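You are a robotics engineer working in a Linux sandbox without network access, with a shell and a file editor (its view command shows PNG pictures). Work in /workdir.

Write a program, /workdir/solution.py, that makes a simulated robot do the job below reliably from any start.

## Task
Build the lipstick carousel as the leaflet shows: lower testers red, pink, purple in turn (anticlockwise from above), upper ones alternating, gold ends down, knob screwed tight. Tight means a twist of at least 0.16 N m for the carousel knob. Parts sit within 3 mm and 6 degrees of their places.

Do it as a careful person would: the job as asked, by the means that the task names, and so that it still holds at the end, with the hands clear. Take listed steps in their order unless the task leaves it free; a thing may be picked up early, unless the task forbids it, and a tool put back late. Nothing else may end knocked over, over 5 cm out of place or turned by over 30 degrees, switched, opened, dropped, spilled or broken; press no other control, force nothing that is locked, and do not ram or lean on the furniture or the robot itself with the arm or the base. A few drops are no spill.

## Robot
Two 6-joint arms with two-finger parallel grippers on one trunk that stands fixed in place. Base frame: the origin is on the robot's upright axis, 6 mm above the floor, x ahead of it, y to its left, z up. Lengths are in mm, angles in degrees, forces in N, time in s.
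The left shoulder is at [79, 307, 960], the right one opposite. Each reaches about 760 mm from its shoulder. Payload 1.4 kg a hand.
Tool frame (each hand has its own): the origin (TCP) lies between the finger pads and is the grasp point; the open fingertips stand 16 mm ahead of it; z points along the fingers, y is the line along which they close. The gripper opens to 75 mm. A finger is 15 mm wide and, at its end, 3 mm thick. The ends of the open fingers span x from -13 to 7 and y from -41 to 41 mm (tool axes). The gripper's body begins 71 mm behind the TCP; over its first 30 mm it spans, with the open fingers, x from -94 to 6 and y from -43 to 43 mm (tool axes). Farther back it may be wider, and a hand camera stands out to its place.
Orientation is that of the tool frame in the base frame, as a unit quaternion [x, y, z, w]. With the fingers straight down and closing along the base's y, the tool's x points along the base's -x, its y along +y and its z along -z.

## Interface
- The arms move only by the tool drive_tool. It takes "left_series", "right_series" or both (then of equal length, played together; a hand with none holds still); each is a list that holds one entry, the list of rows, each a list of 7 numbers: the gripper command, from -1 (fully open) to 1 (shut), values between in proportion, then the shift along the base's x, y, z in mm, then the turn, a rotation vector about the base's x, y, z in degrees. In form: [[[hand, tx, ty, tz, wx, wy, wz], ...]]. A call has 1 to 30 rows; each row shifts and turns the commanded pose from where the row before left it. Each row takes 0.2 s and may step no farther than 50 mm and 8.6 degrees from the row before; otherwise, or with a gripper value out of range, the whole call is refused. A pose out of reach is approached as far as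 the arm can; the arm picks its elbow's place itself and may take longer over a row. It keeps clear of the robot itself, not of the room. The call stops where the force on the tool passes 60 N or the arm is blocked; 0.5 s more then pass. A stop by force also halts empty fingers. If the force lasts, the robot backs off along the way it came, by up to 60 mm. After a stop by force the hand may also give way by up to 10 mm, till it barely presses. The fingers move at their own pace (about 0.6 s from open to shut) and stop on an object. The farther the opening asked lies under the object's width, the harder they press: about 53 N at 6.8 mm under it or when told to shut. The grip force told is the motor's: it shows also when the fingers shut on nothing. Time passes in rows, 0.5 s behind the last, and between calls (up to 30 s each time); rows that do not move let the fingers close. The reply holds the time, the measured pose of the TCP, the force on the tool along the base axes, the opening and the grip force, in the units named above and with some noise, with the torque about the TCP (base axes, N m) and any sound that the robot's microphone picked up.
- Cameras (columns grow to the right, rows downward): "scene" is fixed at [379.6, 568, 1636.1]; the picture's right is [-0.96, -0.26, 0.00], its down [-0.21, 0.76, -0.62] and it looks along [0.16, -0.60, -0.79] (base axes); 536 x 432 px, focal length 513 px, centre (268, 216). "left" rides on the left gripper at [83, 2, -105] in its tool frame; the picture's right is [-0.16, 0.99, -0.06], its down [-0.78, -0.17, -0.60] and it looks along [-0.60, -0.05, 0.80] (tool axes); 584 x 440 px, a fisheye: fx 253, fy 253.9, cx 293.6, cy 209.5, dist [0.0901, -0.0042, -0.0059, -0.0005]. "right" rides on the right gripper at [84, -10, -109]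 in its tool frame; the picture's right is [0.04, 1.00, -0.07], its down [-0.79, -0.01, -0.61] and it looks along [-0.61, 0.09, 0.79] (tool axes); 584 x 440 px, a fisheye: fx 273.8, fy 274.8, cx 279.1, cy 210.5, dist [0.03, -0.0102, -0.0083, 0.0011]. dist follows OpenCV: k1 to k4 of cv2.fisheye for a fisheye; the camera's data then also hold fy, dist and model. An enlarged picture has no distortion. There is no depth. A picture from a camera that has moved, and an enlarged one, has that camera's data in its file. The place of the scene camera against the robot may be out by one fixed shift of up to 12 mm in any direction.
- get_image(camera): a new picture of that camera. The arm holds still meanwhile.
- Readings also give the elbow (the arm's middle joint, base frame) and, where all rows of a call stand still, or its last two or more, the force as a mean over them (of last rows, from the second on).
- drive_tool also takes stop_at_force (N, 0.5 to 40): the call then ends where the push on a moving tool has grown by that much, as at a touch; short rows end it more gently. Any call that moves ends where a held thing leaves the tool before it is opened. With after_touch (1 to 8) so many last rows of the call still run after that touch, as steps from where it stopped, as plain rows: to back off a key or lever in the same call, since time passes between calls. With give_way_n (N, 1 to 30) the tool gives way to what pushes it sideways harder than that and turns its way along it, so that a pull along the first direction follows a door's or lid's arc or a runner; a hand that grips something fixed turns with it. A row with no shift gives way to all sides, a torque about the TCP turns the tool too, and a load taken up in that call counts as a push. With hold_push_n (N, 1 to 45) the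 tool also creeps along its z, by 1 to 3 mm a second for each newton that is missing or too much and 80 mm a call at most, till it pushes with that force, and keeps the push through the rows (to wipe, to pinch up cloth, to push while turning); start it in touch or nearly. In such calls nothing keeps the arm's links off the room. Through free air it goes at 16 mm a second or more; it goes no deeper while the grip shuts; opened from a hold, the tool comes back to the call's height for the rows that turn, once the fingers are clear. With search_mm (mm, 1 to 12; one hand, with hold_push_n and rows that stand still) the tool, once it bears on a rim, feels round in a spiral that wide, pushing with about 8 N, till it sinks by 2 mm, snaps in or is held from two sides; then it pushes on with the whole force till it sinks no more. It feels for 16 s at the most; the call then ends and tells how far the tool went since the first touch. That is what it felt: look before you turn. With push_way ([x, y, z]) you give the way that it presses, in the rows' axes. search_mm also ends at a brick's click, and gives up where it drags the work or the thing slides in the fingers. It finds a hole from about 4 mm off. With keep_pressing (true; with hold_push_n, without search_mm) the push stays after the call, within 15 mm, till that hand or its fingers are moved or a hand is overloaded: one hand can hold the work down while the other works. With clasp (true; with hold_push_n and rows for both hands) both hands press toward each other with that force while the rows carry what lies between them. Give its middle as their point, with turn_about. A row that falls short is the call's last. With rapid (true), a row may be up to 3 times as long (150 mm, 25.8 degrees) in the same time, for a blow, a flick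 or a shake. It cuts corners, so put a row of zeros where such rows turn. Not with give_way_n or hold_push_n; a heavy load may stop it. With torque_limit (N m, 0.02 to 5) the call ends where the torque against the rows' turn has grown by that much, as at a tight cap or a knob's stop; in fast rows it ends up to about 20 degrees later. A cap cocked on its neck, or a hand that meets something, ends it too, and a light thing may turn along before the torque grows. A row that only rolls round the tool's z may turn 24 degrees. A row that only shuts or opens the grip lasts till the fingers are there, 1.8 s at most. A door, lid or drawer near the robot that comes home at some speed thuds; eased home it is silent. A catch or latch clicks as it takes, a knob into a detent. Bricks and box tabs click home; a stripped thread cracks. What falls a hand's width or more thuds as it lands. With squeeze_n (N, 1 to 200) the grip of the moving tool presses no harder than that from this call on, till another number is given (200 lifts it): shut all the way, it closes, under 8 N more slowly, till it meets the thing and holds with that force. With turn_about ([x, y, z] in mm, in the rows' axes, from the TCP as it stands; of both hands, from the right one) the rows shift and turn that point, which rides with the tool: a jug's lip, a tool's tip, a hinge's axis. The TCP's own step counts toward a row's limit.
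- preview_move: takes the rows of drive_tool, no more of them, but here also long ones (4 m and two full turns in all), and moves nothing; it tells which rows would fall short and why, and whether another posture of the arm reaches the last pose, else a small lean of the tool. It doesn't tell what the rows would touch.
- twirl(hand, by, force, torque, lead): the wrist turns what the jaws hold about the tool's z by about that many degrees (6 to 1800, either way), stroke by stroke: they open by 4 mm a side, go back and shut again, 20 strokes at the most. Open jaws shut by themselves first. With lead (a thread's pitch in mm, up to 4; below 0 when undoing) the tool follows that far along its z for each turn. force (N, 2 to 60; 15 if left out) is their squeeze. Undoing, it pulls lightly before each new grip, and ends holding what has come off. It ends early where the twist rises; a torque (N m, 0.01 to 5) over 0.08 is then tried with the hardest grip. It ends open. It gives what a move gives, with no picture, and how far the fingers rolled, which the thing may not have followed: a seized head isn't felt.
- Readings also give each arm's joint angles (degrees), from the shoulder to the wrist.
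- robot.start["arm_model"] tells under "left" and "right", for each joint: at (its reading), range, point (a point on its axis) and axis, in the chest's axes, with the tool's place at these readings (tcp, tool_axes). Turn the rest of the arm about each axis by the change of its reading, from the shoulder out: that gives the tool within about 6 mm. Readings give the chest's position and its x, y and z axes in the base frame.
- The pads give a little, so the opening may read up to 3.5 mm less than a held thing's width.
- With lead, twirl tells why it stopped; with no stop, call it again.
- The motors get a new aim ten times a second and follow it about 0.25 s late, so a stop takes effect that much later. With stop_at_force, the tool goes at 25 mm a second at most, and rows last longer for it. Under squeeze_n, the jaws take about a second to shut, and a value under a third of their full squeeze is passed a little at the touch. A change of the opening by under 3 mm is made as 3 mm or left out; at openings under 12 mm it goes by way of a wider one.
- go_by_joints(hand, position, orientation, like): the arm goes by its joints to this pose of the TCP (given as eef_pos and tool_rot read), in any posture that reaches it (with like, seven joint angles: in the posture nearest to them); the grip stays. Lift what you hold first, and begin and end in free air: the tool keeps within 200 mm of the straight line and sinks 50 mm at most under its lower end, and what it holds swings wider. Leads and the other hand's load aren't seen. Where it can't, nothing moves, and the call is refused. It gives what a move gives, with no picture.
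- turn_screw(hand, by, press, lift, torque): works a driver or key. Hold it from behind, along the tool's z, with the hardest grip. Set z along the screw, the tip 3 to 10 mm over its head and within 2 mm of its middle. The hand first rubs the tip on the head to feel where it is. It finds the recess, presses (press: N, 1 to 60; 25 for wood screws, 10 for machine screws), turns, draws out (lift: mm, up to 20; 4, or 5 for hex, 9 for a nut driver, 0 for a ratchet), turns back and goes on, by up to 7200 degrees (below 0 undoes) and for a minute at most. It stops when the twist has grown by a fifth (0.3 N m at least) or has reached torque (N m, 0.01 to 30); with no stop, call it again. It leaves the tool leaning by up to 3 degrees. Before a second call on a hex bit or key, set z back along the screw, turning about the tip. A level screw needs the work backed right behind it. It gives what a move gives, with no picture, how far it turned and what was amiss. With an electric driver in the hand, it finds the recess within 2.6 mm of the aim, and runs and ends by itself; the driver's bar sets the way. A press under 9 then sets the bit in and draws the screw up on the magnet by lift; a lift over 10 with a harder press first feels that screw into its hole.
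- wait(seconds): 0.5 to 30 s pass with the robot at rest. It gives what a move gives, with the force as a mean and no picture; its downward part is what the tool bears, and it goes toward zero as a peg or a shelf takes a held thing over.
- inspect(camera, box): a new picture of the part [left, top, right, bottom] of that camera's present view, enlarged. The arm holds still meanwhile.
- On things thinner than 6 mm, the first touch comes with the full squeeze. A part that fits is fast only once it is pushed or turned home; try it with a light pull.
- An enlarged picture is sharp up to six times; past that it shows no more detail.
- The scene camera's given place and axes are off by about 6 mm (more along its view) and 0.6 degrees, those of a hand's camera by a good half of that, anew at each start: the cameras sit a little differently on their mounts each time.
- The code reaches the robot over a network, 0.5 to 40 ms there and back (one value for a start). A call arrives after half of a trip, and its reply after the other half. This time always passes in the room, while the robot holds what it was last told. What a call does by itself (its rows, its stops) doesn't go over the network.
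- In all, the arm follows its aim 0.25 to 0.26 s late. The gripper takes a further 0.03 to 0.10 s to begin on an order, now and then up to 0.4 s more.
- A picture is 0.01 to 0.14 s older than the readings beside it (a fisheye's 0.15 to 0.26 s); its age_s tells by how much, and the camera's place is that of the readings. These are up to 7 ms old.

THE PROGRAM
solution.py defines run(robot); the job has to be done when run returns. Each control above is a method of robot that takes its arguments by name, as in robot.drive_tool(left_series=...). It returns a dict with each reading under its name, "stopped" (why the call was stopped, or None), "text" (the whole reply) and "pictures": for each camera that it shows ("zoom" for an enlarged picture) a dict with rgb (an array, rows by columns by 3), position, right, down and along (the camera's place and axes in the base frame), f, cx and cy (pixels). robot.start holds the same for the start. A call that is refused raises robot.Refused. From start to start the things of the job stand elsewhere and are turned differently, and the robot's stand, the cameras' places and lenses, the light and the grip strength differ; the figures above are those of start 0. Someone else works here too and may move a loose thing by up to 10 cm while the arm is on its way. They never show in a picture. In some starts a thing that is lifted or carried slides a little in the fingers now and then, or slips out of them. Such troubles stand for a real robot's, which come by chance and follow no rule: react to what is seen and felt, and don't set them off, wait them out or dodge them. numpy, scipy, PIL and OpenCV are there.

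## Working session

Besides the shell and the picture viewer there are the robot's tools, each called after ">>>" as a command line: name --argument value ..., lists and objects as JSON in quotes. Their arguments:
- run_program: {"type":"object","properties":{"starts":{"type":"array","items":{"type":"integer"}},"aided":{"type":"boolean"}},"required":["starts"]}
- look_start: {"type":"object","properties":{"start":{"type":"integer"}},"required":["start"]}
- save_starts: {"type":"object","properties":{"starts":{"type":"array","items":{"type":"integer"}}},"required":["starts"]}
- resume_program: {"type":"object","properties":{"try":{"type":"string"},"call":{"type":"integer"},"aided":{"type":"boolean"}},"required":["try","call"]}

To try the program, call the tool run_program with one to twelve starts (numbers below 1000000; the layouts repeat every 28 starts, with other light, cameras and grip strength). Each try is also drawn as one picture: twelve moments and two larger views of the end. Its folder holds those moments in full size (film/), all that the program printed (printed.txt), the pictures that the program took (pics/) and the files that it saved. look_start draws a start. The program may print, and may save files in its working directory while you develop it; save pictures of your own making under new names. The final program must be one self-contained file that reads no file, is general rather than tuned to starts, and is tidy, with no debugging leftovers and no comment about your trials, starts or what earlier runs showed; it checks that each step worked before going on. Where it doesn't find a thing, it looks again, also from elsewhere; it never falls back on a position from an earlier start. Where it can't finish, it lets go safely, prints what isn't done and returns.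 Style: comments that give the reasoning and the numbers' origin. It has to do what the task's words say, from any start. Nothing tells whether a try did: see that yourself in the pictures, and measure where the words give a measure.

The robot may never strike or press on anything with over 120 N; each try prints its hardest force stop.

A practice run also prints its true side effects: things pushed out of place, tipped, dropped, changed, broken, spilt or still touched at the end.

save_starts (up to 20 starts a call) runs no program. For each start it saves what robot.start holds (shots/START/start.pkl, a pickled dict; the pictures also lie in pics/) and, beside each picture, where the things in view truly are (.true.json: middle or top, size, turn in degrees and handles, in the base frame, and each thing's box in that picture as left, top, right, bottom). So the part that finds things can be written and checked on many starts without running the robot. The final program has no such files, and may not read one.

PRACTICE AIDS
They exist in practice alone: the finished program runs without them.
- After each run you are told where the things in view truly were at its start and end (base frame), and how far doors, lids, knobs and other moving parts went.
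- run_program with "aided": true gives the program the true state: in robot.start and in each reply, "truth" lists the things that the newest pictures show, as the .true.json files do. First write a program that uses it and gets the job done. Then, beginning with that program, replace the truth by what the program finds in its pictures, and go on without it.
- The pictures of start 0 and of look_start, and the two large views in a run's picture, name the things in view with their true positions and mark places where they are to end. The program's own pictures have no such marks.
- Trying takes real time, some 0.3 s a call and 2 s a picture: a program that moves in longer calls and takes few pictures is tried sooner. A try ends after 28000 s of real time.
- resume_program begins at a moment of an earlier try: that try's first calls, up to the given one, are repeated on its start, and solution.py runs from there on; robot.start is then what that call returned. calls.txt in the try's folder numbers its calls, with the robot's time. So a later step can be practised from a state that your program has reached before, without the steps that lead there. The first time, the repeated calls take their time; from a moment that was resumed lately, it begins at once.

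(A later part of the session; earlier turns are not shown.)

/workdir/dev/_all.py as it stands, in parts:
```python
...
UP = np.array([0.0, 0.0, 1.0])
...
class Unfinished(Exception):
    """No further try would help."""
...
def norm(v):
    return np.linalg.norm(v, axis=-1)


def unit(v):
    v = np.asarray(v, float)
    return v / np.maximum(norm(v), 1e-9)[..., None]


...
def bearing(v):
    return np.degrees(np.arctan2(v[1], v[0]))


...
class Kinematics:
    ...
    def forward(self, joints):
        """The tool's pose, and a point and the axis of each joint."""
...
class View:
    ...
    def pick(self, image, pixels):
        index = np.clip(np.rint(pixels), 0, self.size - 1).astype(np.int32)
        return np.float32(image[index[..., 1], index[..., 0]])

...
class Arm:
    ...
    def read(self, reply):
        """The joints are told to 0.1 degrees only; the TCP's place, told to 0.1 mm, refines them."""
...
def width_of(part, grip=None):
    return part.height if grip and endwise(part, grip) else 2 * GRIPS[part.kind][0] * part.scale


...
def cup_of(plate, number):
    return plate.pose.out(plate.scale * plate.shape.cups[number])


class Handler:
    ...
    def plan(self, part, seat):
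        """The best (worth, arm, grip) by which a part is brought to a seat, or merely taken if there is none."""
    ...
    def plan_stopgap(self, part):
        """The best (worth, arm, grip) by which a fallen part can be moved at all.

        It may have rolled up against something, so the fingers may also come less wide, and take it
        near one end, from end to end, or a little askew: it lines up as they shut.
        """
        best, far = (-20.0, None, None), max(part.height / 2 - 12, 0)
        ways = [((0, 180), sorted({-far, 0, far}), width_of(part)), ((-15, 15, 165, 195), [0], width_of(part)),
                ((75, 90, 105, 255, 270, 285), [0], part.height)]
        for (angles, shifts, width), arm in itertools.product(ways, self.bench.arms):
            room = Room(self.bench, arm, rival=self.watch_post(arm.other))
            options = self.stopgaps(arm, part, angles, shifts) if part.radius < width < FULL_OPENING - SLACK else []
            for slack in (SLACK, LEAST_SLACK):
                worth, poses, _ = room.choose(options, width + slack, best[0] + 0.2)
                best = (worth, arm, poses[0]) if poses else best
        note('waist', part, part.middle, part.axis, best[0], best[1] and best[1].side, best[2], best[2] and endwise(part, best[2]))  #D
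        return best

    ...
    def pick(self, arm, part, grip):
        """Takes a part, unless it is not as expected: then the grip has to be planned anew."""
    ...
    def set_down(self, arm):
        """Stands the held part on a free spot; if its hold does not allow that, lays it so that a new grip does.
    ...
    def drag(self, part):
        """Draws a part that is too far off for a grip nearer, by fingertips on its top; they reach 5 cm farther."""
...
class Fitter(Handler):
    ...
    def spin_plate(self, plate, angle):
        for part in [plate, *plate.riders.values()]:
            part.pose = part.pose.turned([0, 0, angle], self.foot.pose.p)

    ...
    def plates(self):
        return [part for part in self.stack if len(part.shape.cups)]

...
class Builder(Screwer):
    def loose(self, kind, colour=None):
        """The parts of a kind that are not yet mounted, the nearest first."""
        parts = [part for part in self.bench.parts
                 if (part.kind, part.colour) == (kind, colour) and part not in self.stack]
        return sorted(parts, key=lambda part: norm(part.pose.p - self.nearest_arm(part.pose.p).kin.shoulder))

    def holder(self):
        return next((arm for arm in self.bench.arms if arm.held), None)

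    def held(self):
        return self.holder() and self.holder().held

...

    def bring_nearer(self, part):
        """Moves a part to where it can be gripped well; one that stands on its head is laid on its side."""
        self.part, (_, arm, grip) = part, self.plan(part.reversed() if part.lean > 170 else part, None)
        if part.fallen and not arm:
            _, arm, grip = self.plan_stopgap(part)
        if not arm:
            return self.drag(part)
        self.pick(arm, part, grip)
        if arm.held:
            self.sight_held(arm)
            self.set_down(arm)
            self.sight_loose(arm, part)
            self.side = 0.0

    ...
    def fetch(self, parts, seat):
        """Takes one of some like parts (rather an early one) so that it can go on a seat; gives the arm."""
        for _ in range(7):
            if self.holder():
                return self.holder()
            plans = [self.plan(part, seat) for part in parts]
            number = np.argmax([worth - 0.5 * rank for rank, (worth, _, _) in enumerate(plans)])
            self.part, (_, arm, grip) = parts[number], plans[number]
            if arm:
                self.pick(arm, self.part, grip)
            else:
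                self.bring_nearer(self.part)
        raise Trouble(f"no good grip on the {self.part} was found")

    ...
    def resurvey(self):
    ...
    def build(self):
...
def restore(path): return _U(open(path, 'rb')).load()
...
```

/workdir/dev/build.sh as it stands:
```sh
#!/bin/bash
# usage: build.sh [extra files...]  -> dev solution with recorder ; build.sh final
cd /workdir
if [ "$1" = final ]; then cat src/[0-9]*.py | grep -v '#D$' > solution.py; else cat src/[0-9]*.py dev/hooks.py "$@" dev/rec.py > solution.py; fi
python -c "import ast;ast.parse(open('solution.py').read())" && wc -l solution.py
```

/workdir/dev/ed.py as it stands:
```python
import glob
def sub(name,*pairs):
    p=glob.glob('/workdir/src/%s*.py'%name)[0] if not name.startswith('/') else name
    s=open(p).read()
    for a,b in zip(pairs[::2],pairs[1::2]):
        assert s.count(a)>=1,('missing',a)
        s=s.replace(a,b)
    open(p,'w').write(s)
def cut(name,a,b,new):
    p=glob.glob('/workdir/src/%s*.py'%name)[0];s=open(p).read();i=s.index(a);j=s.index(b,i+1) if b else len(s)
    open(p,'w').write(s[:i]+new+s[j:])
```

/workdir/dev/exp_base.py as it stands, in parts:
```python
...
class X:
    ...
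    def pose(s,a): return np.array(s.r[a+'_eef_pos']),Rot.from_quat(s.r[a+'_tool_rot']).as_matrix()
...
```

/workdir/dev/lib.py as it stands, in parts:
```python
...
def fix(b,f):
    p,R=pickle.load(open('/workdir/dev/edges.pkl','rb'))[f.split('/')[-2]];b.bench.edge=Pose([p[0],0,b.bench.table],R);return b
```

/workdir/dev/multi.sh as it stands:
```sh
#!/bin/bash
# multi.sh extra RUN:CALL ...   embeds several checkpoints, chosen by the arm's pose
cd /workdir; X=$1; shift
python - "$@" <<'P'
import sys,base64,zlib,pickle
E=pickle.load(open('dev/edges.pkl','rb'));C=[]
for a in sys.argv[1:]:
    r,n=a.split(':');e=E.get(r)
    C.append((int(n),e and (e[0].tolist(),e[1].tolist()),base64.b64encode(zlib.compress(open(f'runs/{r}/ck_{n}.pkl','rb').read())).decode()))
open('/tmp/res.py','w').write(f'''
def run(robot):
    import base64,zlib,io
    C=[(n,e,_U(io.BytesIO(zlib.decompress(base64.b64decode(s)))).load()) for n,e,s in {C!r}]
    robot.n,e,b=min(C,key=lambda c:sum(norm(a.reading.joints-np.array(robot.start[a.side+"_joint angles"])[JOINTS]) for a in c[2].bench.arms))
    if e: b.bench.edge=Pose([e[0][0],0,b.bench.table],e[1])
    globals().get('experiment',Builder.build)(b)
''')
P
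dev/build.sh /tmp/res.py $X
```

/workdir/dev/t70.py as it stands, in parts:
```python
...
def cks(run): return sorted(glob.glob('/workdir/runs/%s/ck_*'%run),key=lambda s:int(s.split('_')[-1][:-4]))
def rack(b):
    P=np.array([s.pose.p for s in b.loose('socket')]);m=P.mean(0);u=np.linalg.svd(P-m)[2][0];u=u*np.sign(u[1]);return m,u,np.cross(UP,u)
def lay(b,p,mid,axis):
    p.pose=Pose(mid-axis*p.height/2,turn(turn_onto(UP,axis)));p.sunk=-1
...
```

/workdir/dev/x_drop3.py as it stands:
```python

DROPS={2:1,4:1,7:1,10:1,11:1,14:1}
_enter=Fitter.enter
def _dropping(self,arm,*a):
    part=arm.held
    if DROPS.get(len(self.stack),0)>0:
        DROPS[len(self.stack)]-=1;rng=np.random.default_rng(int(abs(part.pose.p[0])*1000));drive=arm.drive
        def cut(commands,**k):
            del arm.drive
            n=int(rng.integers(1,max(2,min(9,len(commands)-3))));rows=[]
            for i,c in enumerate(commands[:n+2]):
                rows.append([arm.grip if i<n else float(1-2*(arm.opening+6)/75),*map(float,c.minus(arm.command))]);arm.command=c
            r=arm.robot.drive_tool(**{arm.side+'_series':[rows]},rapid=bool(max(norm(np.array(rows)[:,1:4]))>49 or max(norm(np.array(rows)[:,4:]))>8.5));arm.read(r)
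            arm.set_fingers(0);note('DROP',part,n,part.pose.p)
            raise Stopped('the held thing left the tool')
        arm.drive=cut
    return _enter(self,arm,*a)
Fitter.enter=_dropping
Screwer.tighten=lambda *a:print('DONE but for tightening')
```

```bash
cd /workdir/dev; python - <<'E'
from ed import *
sub('80','''        It may have rolled up against something, so the fingers may also come less wide, and take it
        near one end, from end to end, or a little askew: it lines up as they shut.
        """
        best, far = (-20.0, None, None), max(part.height / 2 - 12, 0)
        ways = [((0, 180), sorted({-far, 0, far}), width_of(part)), ((-15, 15, 165, 195), [0], width_of(part)),
''','''        It may have rolled up against something, so the fingers may also come less wide, and take it
        anywhere along it (as between the rack's cups), from end to end, or askew: it lines up as they shut.
        """
        best, steps = (-20.0, None, None), int(max(part.height / 2 - 9, 0) / 3)
        shifts = 3.0 * np.arange(-steps, steps + 1)
        ways = [((0, 180), shifts, width_of(part)), ((-15, 15, 165, 195), [0], width_of(part)),
''')
E
cat > t71.py <<'E'
from t70 import *
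runs=['051_start155','042_start124','042_start125','042_start130','042_start131']
rng=np.random.default_rng(int(sys.argv[1]))
for k in range(int(sys.argv[2])):
    while True:
        f=rng.choice(cks(rng.choice(runs)));b=restore(f);B=b.bench
        L=[p for p in B.parts if p.colour and p not in b.stack]
        if L and b.plates() and not b.holder() and len(b.plates()[-1].riders)<len(b.plates()[-1].shape.cups):break
    if getattr(B,'edge',None) is None: fix(b,f)
    p=L[rng.integers(len(L))];m,u,v=rack(b);kind=rng.choice(['aisle','side','edge']);s=rng.uniform(-95,100);sg=rng.choice([-1,1]);sd=rng.choice([-1,1])
    off={'aisle':0,'side':46.5,'edge':53}[kind]*B.scale*sd
    lay(b,p,m+s*u+off*v+(9.4 if kind=='edge' else 13.4)*B.scale*UP+rng.normal(0,0.7,3),unit(sg*u+rng.normal(0,0.02,3)))
    t=time.time();r=b.plan_stopgap(p)
    print(f.split('runs/')[1],len(L),kind,round(s),sd,'->',round(r[0],1),r[1] and r[1].side,'%.1fs'%(time.time()-t),flush=True)
E
(timeout 500 python t71.py 0 25 > /tmp/a.txt &  timeout 500 python t71.py 1 25 > /tmp/b.txt; wait); cat /tmp/a.txt /tmp/b.txt | sort -k3,3 -k2,2n
```

```text
042_start124/ck_957.pkl 1 aisle 92 1 -> -0.0 right 17.7s
042_start130/ck_908.pkl 1 aisle 73 1 -> 1.5 right 14.0s
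042_start131/ck_1036.pkl 1 aisle -72 -1 -> 0.0 right 6.1s
042_start125/ck_937.pkl 2 aisle -79 1 -> 2.3 right 4.2s
042_start131/ck_940.pkl 2 aisle 66 -1 -> -20.0 None 8.9s
051_start155/ck_431.pkl 2 aisle 10 -1 -> -20.0 None 14.7s
051_start155/ck_431.pkl 2 aisle 65 -1 -> -1.4 right 18.7s
042_start130/ck_782.pkl 3 aisle 73 1 -> 1.7 right 15.2s
042_start131/ck_434.pkl 5 aisle -14 -1 -> -20.0 None 10.2s
051_start155/ck_225.pkl 6 aisle -61 1 -> -20.0 None 13.3s
042_start125/ck_435.pkl 7 aisle -55 -1 -> -20.0 None 9.6s
051_start155/ck_187.pkl 7 aisle -5 1 -> -20.0 None 16.5s
042_start130/ck_290.pkl 8 aisle 78 -1 -> -20.0 None 19.6s
051_start155/ck_151.pkl 8 aisle 73 1 -> -20.0 None 20.9s
051_start155/ck_125.pkl 9 aisle -1 1 -> -20.0 None 18.1s
051_start155/ck_472.pkl 1 edge -25 1 -> 2.2 right 11.5s
042_start131/ck_940.pkl 2 edge 82 1 -> 3.9 right 5.6s
042_start124/ck_810.pkl 3 edge -40 -1 -> -0.5 right 9.5s
042_start131/ck_796.pkl 3 edge -70 1 -> 0.5 right 6.3s
051_start155/ck_390.pkl 3 edge 23 1 -> 1.9 right 14.5s
042_start125/ck_619.pkl 5 edge 93 1 -> 1.7 right 10.0s
051_start155/ck_255.pkl 5 edge -9 -1 -> 1.2 right 8.9s
042_start125/ck_479.pkl 6 edge 27 1 -> -0.1 right 10.8s
042_start131/ck_340.pkl 6 edge -36 -1 -> -20.0 None 9.1s
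042_start131/ck_307.pkl 7 edge 7 -1 -> -20.0 None 11.7s
042_start131/ck_272.pkl 8 edge -19 1 -> 1.1 right 9.1s
042_start131/ck_272.pkl 8 edge 4 1 -> 0.7 right 9.5s
042_start131/ck_155.pkl 10 edge -70 1 -> 0.8 right 7.8s
051_start155/ck_97.pkl 10 edge -34 -1 -> 0.1 right 10.8s
051_start155/ck_97.pkl 10 edge 23 -1 -> 1.2 right 11.4s
051_start155/ck_472.pkl 1 side 16 -1 -> 1.9 right 7.8s
042_start125/ck_937.pkl 2 side 84 -1 -> 2.5 right 5.6s
042_start130/ck_814.pkl 2 side -9 1 -> 1.8 right 9.5s
042_start130/ck_814.pkl 2 side 84 1 -> 1.6 right 14.5s
042_start131/ck_834.pkl 2 side -56 1 -> 1.1 right 5.7s
042_start131/ck_834.pkl 2 side 23 -1 -> 0.4 right 8.2s
051_start155/ck_431.pkl 2 side 16 1 -> 1.7 right 14.0s
042_start124/ck_810.pkl 3 side 0 -1 -> 1.3 right 7.5s
042_start130/ck_782.pkl 3 side -14 -1 -> 1.4 right 7.0s
042_start130/ck_782.pkl 3 side -33 1 -> 1.7 right 8.4s
042_start131/ck_796.pkl 3 side 53 -1 -> -1.9 right 10.8s
051_start155/ck_390.pkl 3 side 11 -1 -> 0.7 right 9.3s
042_start124/ck_780.pkl 4 side 39 -1 -> -0.3 right 10.8s
051_start155/ck_365.pkl 4 side 86 -1 -> 1.8 right 10.5s
042_start130/ck_477.pkl 5 side -90 1 -> 3.4 right 3.2s
051_start155/ck_255.pkl 5 side -60 1 -> 1.2 right 10.8s
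051_start155/ck_187.pkl 7 side -48 1 -> 1.1 right 11.3s
042_start130/ck_290.pkl 8 side -74 1 -> 1.2 right 6.7s
051_start155/ck_125.pkl 9 side -5 1 -> 1.1 right 14.8s
042_start130/ck_161.pkl 10 side -13 1 -> 1.2 right 10.6s
```

```bash
cd /workdir/dev; cp -r ../src ../src_old9; python - <<'E'
from ed import *
sub('90','''            _, arm, grip = self.plan_stopgap(part)
        if not arm:
            return self.drag(part)
        self.pick(arm, part, grip)
''','''            _, arm, grip = self.plan_stopgap(part)
        if not arm:
            neighbour = next(self.neighbours(part), None)
            return self.bring_nearer(neighbour) if neighbour else self.drag(part)
        self.pick(arm, part, grip)
''','''    def bring_nearer(self, part):
''','''    def neighbours(self, part):
        """The testers in the rack that hem in a fallen one and can be taken out of its way, the nearest first."""
        testers = [other for other in self.bench.parts if other.sunk > 0 and part.colour and part.fallen]
        for other in sorted(testers, key=lambda other: norm(other.middle - part.middle)):
            if norm(other.middle - part.middle) < 70 and not other.fallen and self.plan(other, None)[1]:
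                yield other

    def bring_nearer(self, part):
''','''            if self.holder():
                return self.holder()
            plans =''','''            if self.held() in parts:
                return self.holder()
            if self.held():     # it was only to be moved
                self.set_down(self.holder())
            plans =''')
E
grep -n "sunk" ../src/*.py | cut -c1-170
cat > x_aisle.py <<'E'

def adopt(b,robot):
    for a in b.bench.arms:
        a.robot=robot;a.held=None;a.read(robot.start);a.command=a.kin.forward(a.reading.joints)[0];a.grip=-1.0
def experiment(b):
    B=b.bench;adopt(b,REC)
    plate=b.plates()[-1];free=[i for i in range(4) if i not in plate.riders][0]
    b.spin_plate(plate,202-bearing(cup_of(plate,free)-plate.pose.p));b.spin_plate(b.plates()[0],-6)
    b.part=p=b.loose('tester','orange')[0]
    b.resurvey()
    n,step=len(b.stack),Builder.step
    Builder.step=lambda s: step(s) or len(s.stack)>n
    b.build();print('mounted',b.stack[-1])
E
cd ..; dev/multi.sh dev/x_aisle.py 051_start155:472; sed -n 572,585p runs/050_start155/calls.txt
```

```text
../src/20_shapes.py:137:        self.sunk = -1.0        # up to this height a cup of the rack hides it
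../src/30_vision.py:124:        seen &= (points[:, 2] > part.sunk) | (part.sunk < 0)
../src/30_vision.py:196:        facing &= (shape.skin[:, 2] > part.sunk) | (part.sunk < 0)
../src/60_bench.py:198:                part.pose, part.sunk = part.pose.shifted(RACK_FLOOR * self.scale * UP), CUP_DEPTH
../src/60_bench.py:286:            twin.sunk = -1.0
../src/60_bench.py:288:                twin.sunk = -1.0 if lean else CUP_DEPTH
../src/60_bench.py:311:        shifts = [twin.pose.p - part.pose.p for part, twin in twins.items() if min(part.sunk, twin.sunk) > 0]
../src/60_bench.py:314:                part.pose, part.sunk = twins[part].pose, twins[part].sunk
../src/80_build.py:256:        part.sunk = -1.0
../src/80_build.py:421:            aside, sunk = norm((goal - part.pose.p)[:2]), (goal - part.pose.p)[2]
../src/80_build.py:423:            if sunk > depth and aside < 2.7:
../src/80_build.py:425:            stuck, deepest = (0, sunk) if sunk > deepest + 0.5 or sunk < -1 else (stuck + 1, deepest)
../src/80_build.py:426:            lined_up = aside < 1.3 + 0.03 * attempt and part.lean < 1.5 and sunk > -6
../src/80_build.py:427:            if lined_up and stuck < 3 or sunk > 0.5 and aside < 2.7 and stuck < 2 and part.lean < 4:
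../src/80_build.py:432:                          - min(depth + 3 - sunk, 7.0 if sunk < 0 else 9.0) * UP, free=False)
../src/80_build.py:433:            elif sunk > -1:
../src/80_build.py:434:                arm.nudge(part.pose.p, (sunk + 4) * UP)
../src/80_build.py:435:            elif aside > 3.5 or sunk < -7 or part.lean > 1.3:
../src/90_main.py:34:        testers = [other for other in self.bench.parts if other.sunk > 0 and part.colour and part.fallen]
2791 solution.py
572 778.4 s drive_tool
573 778.4 s inspect
574 781.2 s drive_tool
575 781.2 s inspect
576 783.8 s drive_tool
577 783.9 s inspect
578 786.0 s drive_tool
579 786.1 s inspect
580 788.9 s drive_tool
581 788.9 s inspect
582 793.1 s drive_tool
583 793.2 s get_image
584 798.6 s drive_tool
585 803.4 s drive_tool
```

```bash
cd /workdir/dev; python - <<'E'
from ed import *
sub('90','''        testers = [other for other in self.bench.parts if other.sunk > 0 and part.colour and part.fallen]
        for other in sorted(testers, key=lambda other: norm(other.middle - part.middle)):
            if norm(other.middle - part.middle) < 70 and not other.fallen and self.plan(other, None)[1]:
                yield other
''','''        standing = [other for other in self.bench.parts if other.sunk > 0 and not (other.fallen or other in self.stack)]
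        for other in sorted(standing, key=lambda other: norm(other.middle - part.middle)):
            if part.colour and part.fallen and norm(other.middle - part.middle) < 70 and self.plan(other, None)[1]:
                yield other
''')
E
cd ..; dev/multi.sh dev/x_aisle.py 051_start155:472; sed -n 578,600p runs/050_start155/calls.txt | tr '\n' ';'
```

```text
2791 solution.py
578 786.0 s drive_tool;579 786.1 s inspect;580 788.9 s drive_tool;581 788.9 s inspect;582 793.1 s drive_tool;583 793.2 s get_image;584 798.6 s drive_tool;585 803.4 s drive_tool;586 803.5 s inspect;587 803.5 s inspect;588 811.6 s inspect;589 814.9 s drive_tool;590 819.7 s drive_tool;591 819.7 s get_image;592 821.3 s drive_tool;593 821.4 s inspect;594 823.7 s drive_tool;595 823.8 s inspect;596 826.0 s drive_tool;597 826.0 s inspect;598 828.2 s drive_tool;599 828.3 s inspect;600 831.1 s drive_tool;
```

>>> resume_program --try "050_start155" --call 582 --aided true

```text
start 155: the program ran to its end; ended at 950 s after 88 calls; force stops 0; side effects: none; picture: runs/052_start155/film.png
truly, at the start (base frame, mm): carousel foot middle [499.0, 31.0, 858.0], turned -78.0 degrees; thrust ring middle [692.0, 51.0, 751.0], turned -91.0 degrees; thrust ring middle [606.0, 388.0, 751.0], turned -91.0 degrees; large carousel plate middle [463.0, 202.0, 765.0], turned -96.0 degrees; spacer tube middle [491.0, 369.0, 772.0], turned -103.0 degrees; small carousel plate middle [641.0, 283.0, 765.0], turned -80.0 degrees; sign drum middle [678.0, -98.0, 770.0], turned -84.0 degrees; red lipstick tester middle [433.0, -217.0, 786.0], turned 58.0 degrees; pink lipstick tester middle [490.0, -188.0, 786.0], turned 16.0 degrees; purple lipstick tester middle [469.0, -93.0, 786.0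], turned -160.0 degrees; red lipstick tester middle [514.0, -106.0, 786.0], turned -44.0 degrees; pink lipstick tester middle [457.0, -134.0, 786.0], turned -77.0 degrees; purple lipstick tester middle [466.0, -271.0, 786.0], turned 174.0 degrees; orange lipstick tester middle [502.0, -147.0, 786.0], turned 17.0 degrees; brown lipstick tester middle [445.0, -175.0, 786.0], turned -109.0 degrees; orange lipstick tester middle [421.0, -258.0, 786.0], turned -41.0 degrees
truly, at the end (base frame, mm): carousel foot middle [499.0, 31.0, 858.0], turned -78.0 degrees; large carousel plate middle [500.0, 31.0, 792.0], turned 110.0 degrees; spacer tube middle [500.0, 32.0, 836.0], turned -139.0 degrees; small carousel plate middle [500.0, 31.0, 889.0], turned 158.0 degrees; sign drum middle [678.0, -98.0, 770.0], turned -84.0 degrees; red lipstick tester middle [482.0, 81.0, 814.0], turned -59.0 degrees; pink lipstick tester middle [448.0, 40.0, 814.0], turned 36.0 degrees; purple lipstick tester middle [465.0, -10.0, 814.0], turned -152.0 degrees; red lipstick tester middle [518.0, -19.0, 814.0], turned 32.0 degrees; pink lipstick tester middle [553.0, 21.0, 814.0], turned 99.0 degrees; purple lipstick tester middle [535.0, 71.0, 814.0], turned 73.0 degrees; orange lipstick tester middle [540.0, 47.0, 911.0], turned -124.0 degrees; brown lipstick tester middle [484.0, 71.0, 911.0], turned 168.0 degrees; orange lipstick tester middle [460.0, 14.0, 911.0], turned 4.0 degrees; brown lipstick tester middle [516.0, -9.0, 911.0], turned 48.0 degrees; carousel knob middle [672.0, -165.0, 758.0], turned -98.0 degrees
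mounted orange tester
real 173 cpu 47 MB 364
```

```bash
cd /workdir; grep -v "find\|candidate\|move \|meas" runs/052_start155/log.txt | head -50 | cut -c1-170; for r in runs/0[345]*; do if grep -q "left the tool" $r/printed.txt && ! grep -q "DROPS" $r/solution.py; then echo "$r: $(grep -c Trouble $r/printed.txt) $(grep -o 'row [0-9]* ([a-z]*' $r/printed.txt | tr '\n' ' ') | $(grep -v real $r/printed.txt | tail -1 | cut -c1-90)"; fi; done
```

```text
514: overview change (0.03 0.02)
514: stack 0.66 0.66 [3.47 1.11 0.05 0.10 -0.25 0.43]
514:      TRUTH orange tester (494.00 -93.00 760.00) tilt 90 yaw -16.00 est-true [0.56 -0.20 -1.78] lean 89.66
514: again orange tester ([494.56 -93.20 758.22] [0.28 0.96 0.01] None)
514: CHECKPOINT 846.20
514: plan orange tester [484.67 -127.26 758.01] -20.00 None None
514: plan orange tester [484.67 -127.26 758.01] -20.00 None None
514: waist orange tester [494.56 -93.20 758.22] [0.28 0.96 0.01] 0.12 right <[498.5 -79.5 768.9] h73.8 t35.0> False
518:      TRUTH orange tester (494.00 -93.00 760.00) tilt 90 yaw -16.00 est-true [-0.41 -0.19 0.30] lean 89.98
520:      TRUTH orange tester (494.00 -93.00 760.00) tilt 90 yaw -16.00 est-true [-0.49 -0.57 0.07] lean 89.97
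520:  grip miss [-0.26 0.22 -0.90]
521:  gripped 18.20 19.05
524: held orange tester 0.75 [0.90 1.59 -0.18 0.40 -0.11 0.39] None
524: set down orange tester <[ 460.8 -472.6  769.2] h-121.4 t34.6> 5
530:      TRUTH orange tester (468.00 -460.00 756.00) tilt 90 yaw 149.00 est-true [-0.69 0.76 0.04] lean 90.65
530: plan orange tester [485.71 -428.92 756.45] 5.60 right <[ 450.9 -486.3  763.7] h-121.2 t-35.7>
533:      TRUTH orange tester (468.00 -460.00 756.00) tilt 90 yaw 149.00 est-true [-0.84 -0.66 -0.36] lean 90.15
535:      TRUTH orange tester (468.00 -460.00 756.00) tilt 90 yaw 149.00 est-true [-0.53 -0.45 -0.73] lean 90.34
535:  grip miss [-0.52 2.84 0.46]
537:      TRUTH orange tester (468.00 -460.00 756.00) tilt 90 yaw 149.00 est-true [-0.38 -0.16 -0.32] lean 90.41
537:  grip miss [-0.30 -0.14 0.16]
538:  gripped 18.50 19.05
539: put orange tester (38.18 0 0)
543:      TRUTH orange tester (460.00 16.00 935.00) tilt 1 yaw 4.00 est-true [-0.44 -2.88 -0.22] lean 0.50
543:      TRUTH small plate (500.00 31.00 889.00) tilt 0 yaw 157.00 est-true [-0.76 -1.94 0.42] lean 0.26
543:  enter [0.18 -0.13 -7.75] lean 0.50
546:      TRUTH orange tester (459.00 13.00 928.00) tilt 1 yaw 4.00 est-true [-1.43 -0.49 0.02] lean 0.74
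546:      TRUTH small plate (500.00 31.00 889.00) tilt 0 yaw 157.00 est-true [-1.68 -1.42 0.62] lean 0.12
546:  enter [1.89 0.31 -0.83] lean 0.74
549:      TRUTH orange tester (457.00 13.00 933.00) tilt 1 yaw 4.00 est-true [-0.26 -1.60 0.19] lean 0.58
549:      TRUTH small plate (500.00 31.00 889.00) tilt 0 yaw 157.00 est-true [-1.66 -2.12 0.38] lean 0.15
549:  enter [2.51 0.44 -6.22] lean 0.58
552:      TRUTH orange tester (459.00 15.00 929.00) tilt 1 yaw 4.00 est-true [-0.59 -2.19 -0.02] lean 0.51
552:      TRUTH small plate (500.00 31.00 889.00) tilt 0 yaw 157.00 est-true [-1.25 -2.45 -1.17] lean 0.22
552:  enter [0.43 -0.26 -3.51] lean 0.51
555:      TRUTH orange tester (459.00 14.00 918.00) tilt 1 yaw 4.00 est-true [0.46 -1.44 -0.41] lean 0.79
555:      TRUTH small plate (500.00 31.00 889.00) tilt 0 yaw 158.00 est-true [-0.95 -2.84 -0.13] lean 0.19
555:  enter [-0.03 -0.10 8.91] lean 0.79
556:  above seat [0.57 1.13 0.56]
560:      TRUTH orange tester (460.00 14.00 911.00) tilt 0 yaw 4.00 est-true [-1.41 -1.54 -0.25] lean 0.17
runs/035_start116: 1 row 13 (left  | Trouble: the left arm stopped: stopped in row 13 (left hand): the held thing left the tool
runs/036_start122: 3 row 6 (left  | Trouble: the left arm stopped: stopped in row 6 (left hand): the held thing left the tool;
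runs/036_start124: 3 row 6 (left row 7 (left  | Trouble: the small plate has turned.
runs/036_start125: 1 row 7 (left  | Trouble: the left arm stopped: stopped in row 7 (left hand): the held thing left the tool;
runs/037_start129: 1 row 6 (left  | The carousel is built; the knob sits 1.6 mm over the drum and holds 0.27 N m.
runs/037_start130: 1 row 12 (left  | The carousel is built; the knob sits 1.8 mm over the drum and holds 0.26 N m.
runs/037_start131: 2 row 7 (left row 6 (left  | The carousel is built; the knob sits 2.0 mm over the drum and holds 0.21 N m.
runs/037_start134: 1 row 6 (left  | The carousel is built; the knob sits 3.0 mm over the drum and holds 0.31 N m.
runs/038_start135: 9 row 5 (left row 7 (right  | Not finished, for the knob is out of reach. Still to do: knob, tightening the knob.
runs/038_start136: 3 row 7 (left row 7 (left  | The carousel is built; the knob sits 2.1 mm over the drum and holds 0.23 N m.
runs/038_start139: 1 row 8 (left  | The carousel is built; the knob sits 1.9 mm over the drum and holds 0.24 N m.
runs/038_start141: 8 row 7 (right  | Not finished, for the red tester is not seen where it should be. Still to do: small plate,
runs/039_start141: 0 row 7 (right  | -1 [([511.0, -261.0, 789.0], 0), ([148.0, -153.0, 55.0], 90)]
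runs/050_start155: 9 row 16 (right  | Not finished, for the orange tester is out of reach. Still to do: drum, orange tester, kno
```

```bash
cd /workdir; sed -e 's/^DROPS=.*/DROPS={3:1,5:1,6:1,8:1,12:1,13:1,15:1}/' -e 's/n=int(rng.integers(1,max(2,min(9,len(commands)-3))))/n=int(rng.integers(3,max(4,min(26,len(commands)-3))))/' dev/x_drop3.py > dev/x_drop4.py; cat >> dev/x_drop4.py <<'E'
_rec=Builder.recover
def _r(self,t,n):
    if n>=4: raise Unfinished('dev stop')
    return _rec(self,t,n)
Builder.recover=_r
_st=Builder.step
Builder.step=lambda s:_st(s) or len(s.stack)>15
E
dev/build.sh dev/x_drop4.py; tail -32 dev/x_drop4.py | cut -c1-150
```

```text
2797 solution.py

DROPS={3:1,5:1,6:1,8:1,12:1,13:1,15:1}
_enter=Fitter.enter
def _dropping(self,arm,*a):
    part=arm.held
    if DROPS.get(len(self.stack),0)>0:
        DROPS[len(self.stack)]-=1;rng=np.random.default_rng(int(abs(part.pose.p[0])*1000));drive=arm.drive
        def cut(commands,**k):
            del arm.drive
            n=int(rng.integers(3,max(4,min(26,len(commands)-3))));rows=[]
            for i,c in enumerate(commands[:n+2]):
                rows.append([arm.grip if i<n else float(1-2*(arm.opening+6)/75),*map(float,c.minus(arm.command))]);arm.command=c
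            r=arm.robot.drive_tool(**{arm.side+'_series':[rows]},rapid=bool(max(norm(np.array(rows)[:,1:4]))>49 or max(norm(np.array(rows)[:,4:]))>8.5
            arm.set_fingers(0);note('DROP',part,n,part.pose.p)
            raise Stopped('the held thing left the tool')
        arm.drive=cut
    return _enter(self,arm,*a)
Fitter.enter=_dropping
Screwer.tighten=lambda *a:print('DONE but for tightening')
_rec=Builder.recover
def _r(self,t,n):
    if n>=4: raise Unfinished('dev stop')
    return _rec(self,t,n)
Builder.recover=_r
_st=Builder.step
Builder.step=lambda s:_st(s) or len(s.stack)>15
```

>>> run_program --starts '[113,119,122,137]' --aided true

```text
start 113: the program ran to its end; ended at 860 s after 557 calls; force stops 0; side effects: none; picture: runs/053_start113/film.png
truly, at the start (base frame, mm): carousel foot middle [523.0, 62.0, 860.0], turned -107.0 degrees; thrust ring middle [721.0, 48.0, 754.0], turned -93.0 degrees; thrust ring middle [529.0, 408.0, 754.0], turned -77.0 degrees; large carousel plate middle [601.0, 278.0, 768.0], turned -86.0 degrees; spacer tube middle [490.0, 386.0, 775.0], turned -63.0 degrees; small carousel plate middle [414.0, 221.0, 768.0], turned -90.0 degrees; sign drum middle [607.0, -80.0, 773.0], turned -83.0 degrees; red lipstick tester middle [511.0, -261.0, 789.0], turned 73.0 degrees; pink lipstick tester middle [520.0, -198.0, 789.0], turned -168.0 degrees; purple lipstick tester middle [430.0, -161.0, 789.0], turned -174.0 degrees; red lipstick tester middle [466.0, -132.0, 789.0], turned -132.0 degrees; pink lipstick tester middle [457.0, -195.0, 789.0], turned -146.0 degrees; purple lipstick tester middle [574.0, -265.0, 789.0], turned 109.0 degrees; orange lipstick tester middle [493.0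, -165.0, 789.0], turned 58.0 degrees; brown lipstick tester middle [484.0, -228.0, 789.0], turned -40.0 degrees; orange lipstick tester middle [538.0, -294.0, 789.0], turned 70.0 degrees
truly, at the end (base frame, mm): carousel foot middle [523.0, 62.0, 860.0], turned -107.0 degrees; thrust ring middle [529.0, 408.0, 754.0], turned -77.0 degrees; large carousel plate middle [523.0, 62.0, 796.0], turned 43.0 degrees; spacer tube middle [490.0, 386.0, 775.0], turned -63.0 degrees; small carousel plate middle [414.0, 221.0, 768.0], turned -90.0 degrees; sign drum middle [607.0, -80.0, 773.0], turned -83.0 degrees; red lipstick tester middle [562.0, 98.0, 817.0], turned -103.0 degrees; pink lipstick tester middle [520.0, -198.0, 789.0], turned -168.0 degrees; purple lipstick tester middle [574.0, 46.0, 815.0], turned 5.0 degrees; red lipstick tester middle [116.0, -206.0, 55.0], turned -47.0 degrees; pink lipstick tester middle [536.0, 10.0, 816.0], turned -49.0 degrees; purple lipstick tester middle [574.0, -265.0, 789.0], turned 109.0 degrees; orange lipstick tester middle [493.0, -165.0, 789.0], turned 58.0 degrees; brown lipstick tester middle [484.0, -228.0, 789.0], turned -40.0 degrees; orange lipstick tester middle [538.0, -294.0, 789.0], turned 70.0 degrees; brown lipstick tester middle [547.0, -231.0, 789.0], turned -74.0 degrees
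Trouble: the held thing left the tool.
Trouble: the held thing left the tool.
Trouble: the held thing left the tool.
Trouble: the red tester is not seen where it should be.
Trouble: the red tester is not seen where it should be.
Trouble: the red tester is not seen where it should be.
Trouble: the red tester is not seen where it should be.
Not finished, for dev stop. Still to do: small plate, drum, red tester, orange tester, brown tester, pink tester, purple tester, orange tester, brown tester, spacer, knob, ring, tightening the knob.
real 961 cpu 160 MB 395

start 119: the program ran to its end; ended at 2026 s after 1244 calls; force stops 0; side effects: lc stick8 on the floor; picture: runs/053_start119/film.png
truly, at the start (base frame, mm): carousel foot middle [533.0, -70.0, 851.0], turned -90.0 degrees; thrust ring middle [625.0, 56.0, 751.0], turned -87.0 degrees; thrust ring middle [730.0, 252.0, 751.0], turned -98.0 degrees; large carousel plate middle [660.0, 177.0, 764.0], turned -87.0 degrees; spacer tube middle [582.0, 291.0, 771.0], turned -123.0 degrees; small carousel plate middle [471.0, 178.0, 764.0], turned -99.0 degrees; sign drum middle [607.0, -236.0, 769.0], turned -115.0 degrees; red lipstick tester middle [454.0, -323.0, 784.0], turned 122.0 degrees; pink lipstick tester middle [483.0, -271.0, 784.0], turned -23.0 degrees; purple lipstick tester middle [417.0, -208.0, 784.0], turned 120.0 degrees; red lipstick tester middle [459.0, -194.0, 784.0], turned 127.0 degrees; pink lipstick tester middle [429.0, -246.0, 784.0], turned -176.0 degrees; purple lipstick tester middle [508.0, -347.0, 784.0], turned -149.0 degrees; orange lipstick tester middle [471.0, -232.0, 784.0], turned -139.0 degrees; brown lipstick tester middle [441.0, -284.0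, 784.0], turned 36.0 degrees; orange lipstick tester middle [466.0, -361.0, 784.0], turned 88.0 degrees
truly, at the end (base frame, mm): carousel foot middle [526.0, -68.0, 851.0], turned -90.0 degrees; large carousel plate middle [526.0, -68.0, 790.0], turned 130.0 degrees; spacer tube middle [525.0, -68.0, 831.0], turned -161.0 degrees; small carousel plate middle [525.0, -68.0, 881.0], turned 142.0 degrees; sign drum middle [607.0, -236.0, 769.0], turned -115.0 degrees; pink lipstick tester middle [478.0, -77.0, 810.0], turned 105.0 degrees; purple lipstick tester middle [544.0, -21.0, 810.0], turned 7.0 degrees; red lipstick tester middle [495.0, -30.0, 810.0], turned 7.0 degrees; purple lipstick tester middle [510.0, -116.0, 810.0], turned -38.0 degrees; orange lipstick tester middle [565.0, -63.0, 901.0], turned 63.0 degrees; brown lipstick tester middle [530.0, -108.0, 901.0], turned 20.0 degrees; orange lipstick tester middle [344.0, -204.0, 16.0], turned 54.0 degrees; brown lipstick tester middle [521.0, -28.0, 901.0], turned -71.0 degrees; carousel knob middle [650.0, -320.0, 757.0], turned -96.0 degrees; hair dye box middle [107.0, 506.0, 1000.0], turned -4.0 degrees; lipstick holder middle [461.0, -278.0, 756.0], turned -72.0 degrees
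Trouble: the held thing left the tool.
Trouble: the held thing left the tool.
Trouble: the held thing left the tool.
Trouble: the held thing left the tool.
Trouble: the held thing left the tool.
Trouble: the held thing left the tool.
Trouble: the orange tester is not seen where it should be.
Trouble: the orange tester is not seen where it should be.
Trouble: the orange tester is not seen where it should be.
Trouble: the orange tester is not seen where it should be.
Trouble: the orange tester is not seen where it should be.
Not finished, for dev stop. Still to do: drum, orange tester, knob, tightening the knob.
real 2286 cpu 415 MB 397

start 122: the program ran to its end; ended at 1518 s after 970 calls; force stops 0; side effects: none; picture: runs/053_start122/film.png
truly, at the start (base frame, mm): carousel foot middle [521.0, 14.0, 842.0], turned -89.0 degrees; thrust ring middle [715.0, 33.0, 737.0], turned -60.0 degrees; thrust ring middle [656.0, 328.0, 737.0], turned -89.0 degrees; large carousel plate middle [447.0, 184.0, 751.0], turned -99.0 degrees; spacer tube middle [507.0, 334.0, 758.0], turned -84.0 degrees; small carousel plate middle [598.0, 198.0, 751.0], turned -106.0 degrees; sign drum middle [665.0, -66.0, 756.0], turned -71.0 degrees; red lipstick tester middle [437.0, -285.0, 772.0], turned 111.0 degrees; pink lipstick tester middle [493.0, -255.0, 772.0], turned 63.0 degrees; purple lipstick tester middle [469.0, -161.0, 772.0], turned 11.0 degrees; red lipstick tester middle [515.0, -173.0, 772.0], turned -91.0 degrees; pink lipstick tester middle [459.0, -203.0, 772.0], turned 85.0 degrees; purple lipstick tester middle [471.0, -338.0, 772.0], turned 26.0 degrees; orange lipstick tester middle [504.0, -214.0, 772.0], turned 17.0 degrees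; brown lipstick tester middle [448.0, -244.0, 772.0], turned 32.0 degrees; orange lipstick tester middle [426.0, -326.0, 772.0], turned 155.0 degrees
truly, at the end (base frame, mm): carousel foot middle [521.0, 14.0, 842.0], turned -89.0 degrees; large carousel plate middle [522.0, 14.0, 778.0], turned 120.0 degrees; spacer tube middle [521.0, 13.0, 821.0], turned -119.0 degrees; small carousel plate middle [522.0, 13.0, 874.0], turned 147.0 degrees; sign drum middle [665.0, -66.0, 756.0], turned -71.0 degrees; red lipstick tester middle [548.0, -32.0, 799.0], turned 122.0 degrees; pink lipstick tester middle [470.0, 14.0, 799.0], turned -62.0 degrees; purple lipstick tester middle [495.0, -32.0, 799.0], turned 86.0 degrees; red lipstick tester middle [497.0, 60.0, 799.0], turned 147.0 degrees; pink lipstick tester middle [575.0, 12.0, 799.0], turned -94.0 degrees; purple lipstick tester middle [549.0, 59.0, 799.0], turned -72.0 degrees; orange lipstick tester middle [564.0, 21.0, 895.0], turned -115.0 degrees; brown lipstick tester middle [514.0, 55.0, 895.0], turned -22.0 degrees; orange lipstick tester middle [480.0, 5.0, 895.0], turned 92.0 degrees; brown lipstick tester middle [530.0, -28.0, 895.0], turned 21.0 degrees; carousel knob middle [706.0, -251.0, 744.0], turned -91.0 degrees
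Trouble: the held thing left the tool.
Trouble: the held thing left the tool.
Trouble: the held thing left the tool.
Trouble: the held thing left the tool.
Trouble: the held thing left the tool.
Trouble: the held thing left the tool.
Trouble: the held thing left the tool.
real 1771 cpu 248 MB 386

start 137: the program ran to its end; ended at 1994 s after 1295 calls; force stops 0; side effects: none; picture: runs/053_start137/film.png
truly, at the start (base frame, mm): carousel foot middle [534.0, -76.0, 849.0], turned -102.0 degrees; thrust ring middle [663.0, 62.0, 748.0], turned -101.0 degrees; thrust ring middle [602.0, 351.0, 748.0], turned -134.0 degrees; large carousel plate middle [484.0, 158.0, 761.0], turned -108.0 degrees; spacer tube middle [487.0, 278.0, 768.0], turned -71.0 degrees; small carousel plate middle [639.0, 170.0, 761.0], turned -104.0 degrees; sign drum middle [646.0, -99.0, 766.0], turned -88.0 degrees; red lipstick tester middle [419.0, -349.0, 781.0], turned 86.0 degrees; pink lipstick tester middle [471.0, -318.0, 781.0], turned -157.0 degrees; purple lipstick tester middle [444.0, -229.0, 781.0], turned 5.0 degrees; red lipstick tester middle [488.0, -238.0, 781.0], turned 152.0 degrees; pink lipstick tester middle [436.0, -269.0, 781.0], turned -70.0 degrees; purple lipstick tester middle [455.0, -398.0, 781.0], turned -151.0 degrees; orange lipstick tester middle [479.0, -278.0, 781.0], turned 13.0 degrees; brown lipstick tester middle [427.0, -309.0, 781.0], turned 117.0 degrees; orange lipstick tester middle [411.0, -389.0, 781.0], turned -43.0 degrees
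truly, at the end (base frame, mm): carousel foot middle [534.0, -76.0, 849.0], turned -102.0 degrees; large carousel plate middle [534.0, -76.0, 787.0], turned 110.0 degrees; spacer tube middle [534.0, -76.0, 829.0], turned -106.0 degrees; small carousel plate middle [534.0, -76.0, 879.0], turned 27.0 degrees; sign drum middle [646.0, -99.0, 766.0], turned -88.0 degrees; red lipstick tester middle [552.0, -124.0, 807.0], turned 71.0 degrees; pink lipstick tester middle [584.0, -85.0, 807.0], turned -3.0 degrees; red lipstick tester middle [517.0, -29.0, 808.0], turned 28.0 degrees; pink lipstick tester middle [485.0, -68.0, 808.0], turned -139.0 degrees; purple lipstick tester middle [501.0, -115.0, 808.0], turned -14.0 degrees; orange lipstick tester middle [521.0, -115.0, 900.0], turned 97.0 degrees; brown lipstick tester middle [573.0, -90.0, 900.0], turned -49.0 degrees; orange lipstick tester middle [551.0, -358.0, 753.0], turned 152.0 degrees; brown lipstick tester middle [96.0, -140.0, 55.0], turned -78.0 degrees; carousel knob middle [638.0, -341.0, 754.0], turned -97.0 degrees; hair dye box middle [101.0, 515.0, 1002.0], turned -3.0 degrees
Trouble: the held thing left the tool.
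Trouble: the held thing left the tool.
Trouble: the fingers did not close on the red tester.
Trouble: the red tester is out of reach.
Trouble: the red tester is not seen where it should be.
Trouble: the held thing left the tool.
Trouble: the held thing left the tool.
Trouble: the held thing left the tool.
Trouble: the held thing left the tool.
Trouble: the brown tester is not seen where it should be.
Trouble: the brown tester is not seen where it should be.
Trouble: the brown tester is not seen where it should be.
Trouble: the brown tester is not seen where it should be.
Trouble: the brown tester is not seen where it should be.
Not finished, for dev stop. Still to do: drum, brown tester, orange tester, knob, tightening the knob.
real 2220 cpu 346 MB 396
```

```bash
cd /workdir; cp final_v3.py solution.py; for r in runs/053*; do echo $r; grep -h " edge \|DROP\|again \|TROUBLE the [^h]" $r/log.txt | cut -c1-130 | awk '!/None$/ || n++<1'; done
```

```text
runs/053_start113
44: edge 348 5.75 3.17 0.31
125: DROP red tester 8 [498.35 -23.99 818.65]
173: again red tester ([451.65 -14.28 756.30] [-0.78 0.62 -0.02] None)
248: DROP pink tester 4 [457.70 -190.37 846.69]
296: again pink tester ([456.73 -196.20 789.21] [0.00 0.00 1.00] None)
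353: DROP red tester 16 [484.34 22.99 873.13]
407: again red tester None
407: TROUBLE the red tester is not seen where it should be
461: TROUBLE the red tester is not seen where it should be
506: TROUBLE the red tester is not seen where it should be
557: TROUBLE the red tester is not seen where it should be
runs/053_start119
44: edge 376 -4.75 4.23 0.21
124: DROP red tester 13 [519.36 -144.92 814.03]
172: again red tester ([453.34 -159.02 750.97] [-1.00 -0.07 -0.01] None)
242: DROP pink tester 5 [448.58 -214.41 824.06]
290: again pink tester ([431.18 -246.51 784.73] [0.00 -0.00 1.00] None)
342: DROP red tester 25 [495.18 -157.80 866.38]
393: again red tester ([632.86 -118.91 757.14] [-0.69 -0.73 -0.01] None)
498: DROP pink tester 9 [493.96 -138.51 857.90]
588: again pink tester ([457.56 -140.73 755.38] [-0.81 0.58 0.01] None)
722: DROP brown tester 9 [477.21 -202.65 892.84]
773: again brown tester ([422.34 -269.57 768.18] [-0.92 -0.19 -0.35] None)
820: DROP orange tester 19 [493.56 -68.62 962.78]
873: again orange tester ([751.05 -102.04 802.05] [0.75 -0.49 -0.43] None)
983: TROUBLE the orange tester is not seen where it should be
1035: again orange tester ([752.52 -101.45 798.52] [0.73 -0.49 -0.47] None)
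1047: TROUBLE the orange tester is not seen where it should be
1099: again orange tester ([750.31 -101.82 798.69] [0.73 -0.49 -0.48] None)
1111: TROUBLE the orange tester is not seen where it should be
1163: again orange tester ([751.89 -101.84 801.60] [0.75 -0.50 -0.44] None)
1175: TROUBLE the orange tester is not seen where it should be
1227: again orange tester ([749.98 -101.73 798.97] [0.73 -0.49 -0.47] None)
1239: TROUBLE the orange tester is not seen where it should be
runs/053_start122
44: edge 358 -1.00 3.38 0.47
124: DROP red tester 11 [495.79 -121.52 815.43]
175: again red tester ([481.86 -186.52 773.43] [-0.01 0.03 1.00] None)
251: DROP pink tester 6 [495.21 -255.82 833.49]
299: again pink tester ([463.16 -261.75 760.72] [-0.99 -0.11 -0.07] None)
348: DROP red tester 6 [435.21 -183.27 826.38]
396: again red tester ([398.23 -187.93 739.16] [-0.97 0.25 -0.01] None)
511: DROP pink tester 25 [466.84 -433.54 865.39]
563: again pink tester ([416.75 -509.60 738.70] [-0.61 -0.79 0.07] None)
690: DROP brown tester 16 [480.43 12.00 892.56]
715: DROP orange tester 6 [470.79 -192.25 816.66]
763: again orange tester ([495.39 -233.97 756.18] [0.99 -0.10 0.12] None)
875: DROP orange tester 21 [505.56 -117.80 859.17]
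923: again orange tester ([545.94 -96.81 741.86] [0.42 0.91 0.00] None)
runs/053_start137
44: edge 374 -4.00 4.43 0.29
118: DROP red tester 8 [462.74 -283.16 840.09]
169: again red tester ([453.32 -302.58 760.62] [0.18 0.96 -0.22] None)
240: DROP pink tester 7 [485.77 -102.09 805.13]
290: again pink tester ([440.47 -108.14 748.81] [-0.84 0.54 0.01] None)
358: TROUBLE the fingers did not close on the red tester
442: TROUBLE the red tester is out of reach
497: TROUBLE the red tester is not seen where it should be
578: DROP red tester 5 [441.32 -464.30 847.35]
630: again red tester ([421.25 -497.22 748.77] [-0.58 -0.81 -0.01] None)
710: DROP pink tester 5 [470.69 -126.51 848.56]
758: again pink tester ([446.19 -107.76 749.43] [-0.84 0.54 0.01] None)
888: DROP brown tester 12 [496.02 -80.93 961.04]
941: again brown tester ([555.67 -509.71 771.77] [0.70 0.54 -0.47] None)
988: DROP orange tester 4 [461.11 -318.70 808.88]
1036: again orange tester ([552.94 -356.35 749.61] [-0.47 -0.88 0.01] None)
1079: TROUBLE the brown tester is not seen where it should be
1133: TROUBLE the brown tester is not seen where it should be
1186: TROUBLE the brown tester is not seen where it should be
1239: TROUBLE the brown tester is not seen where it should be
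1293: TROUBLE the brown tester is not seen where it should be
```

```bash
cd /workdir; dev/build.sh final; cp solution.py final_v4.py; diff final_v3.py final_v4.py; awk 'length>120' solution.py | head; grep -n "note(\|check(\|checkpoint\|show(\|#D\|open(\|knob_truth" solution.py; python -c "import solution"
```

```text
2648 solution.py
1922c1922
<         near one end, from end to end, or a little askew: it lines up as they shut.
---
>         anywhere along it (as between the rack's cups), from end to end, or askew: it lines up as they shut.
1924,1925c1924,1926
<         best, far = (-20.0, None, None), max(part.height / 2 - 12, 0)
<         ways = [((0, 180), sorted({-far, 0, far}), width_of(part)), ((-15, 15, 165, 195), [0], width_of(part)),
---
>         best, steps = (-20.0, None, None), int(max(part.height / 2 - 9, 0) / 3)
>         shifts = 3.0 * np.arange(-steps, steps + 1)
>         ways = [((0, 180), shifts, width_of(part)), ((-15, 15, 165, 195), [0], width_of(part)),
2443a2445,2451
>     def neighbours(self, part):
>         """The testers in the rack that hem in a fallen one and can be taken out of its way, the nearest first."""
>         standing = [other for other in self.bench.parts if other.sunk > 0 and not (other.fallen or other in self.stack)]
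>         for other in sorted(standing, key=lambda other: norm(other.middle - part.middle)):
>             if part.colour and part.fallen and norm(other.middle - part.middle) < 70 and self.plan(other, None)[1]:
>                 yield other
> 
2450c2458,2459
<             return self.drag(part)
---
>             neighbour = next(self.neighbours(part), None)
>             return self.bring_nearer(neighbour) if neighbour else self.drag(part)
2474c2483
<             if self.holder():
---
>             if self.held() in parts:
2475a2485,2486
>             if self.held():     # it was only to be moved
>                 self.set_down(self.holder())
```

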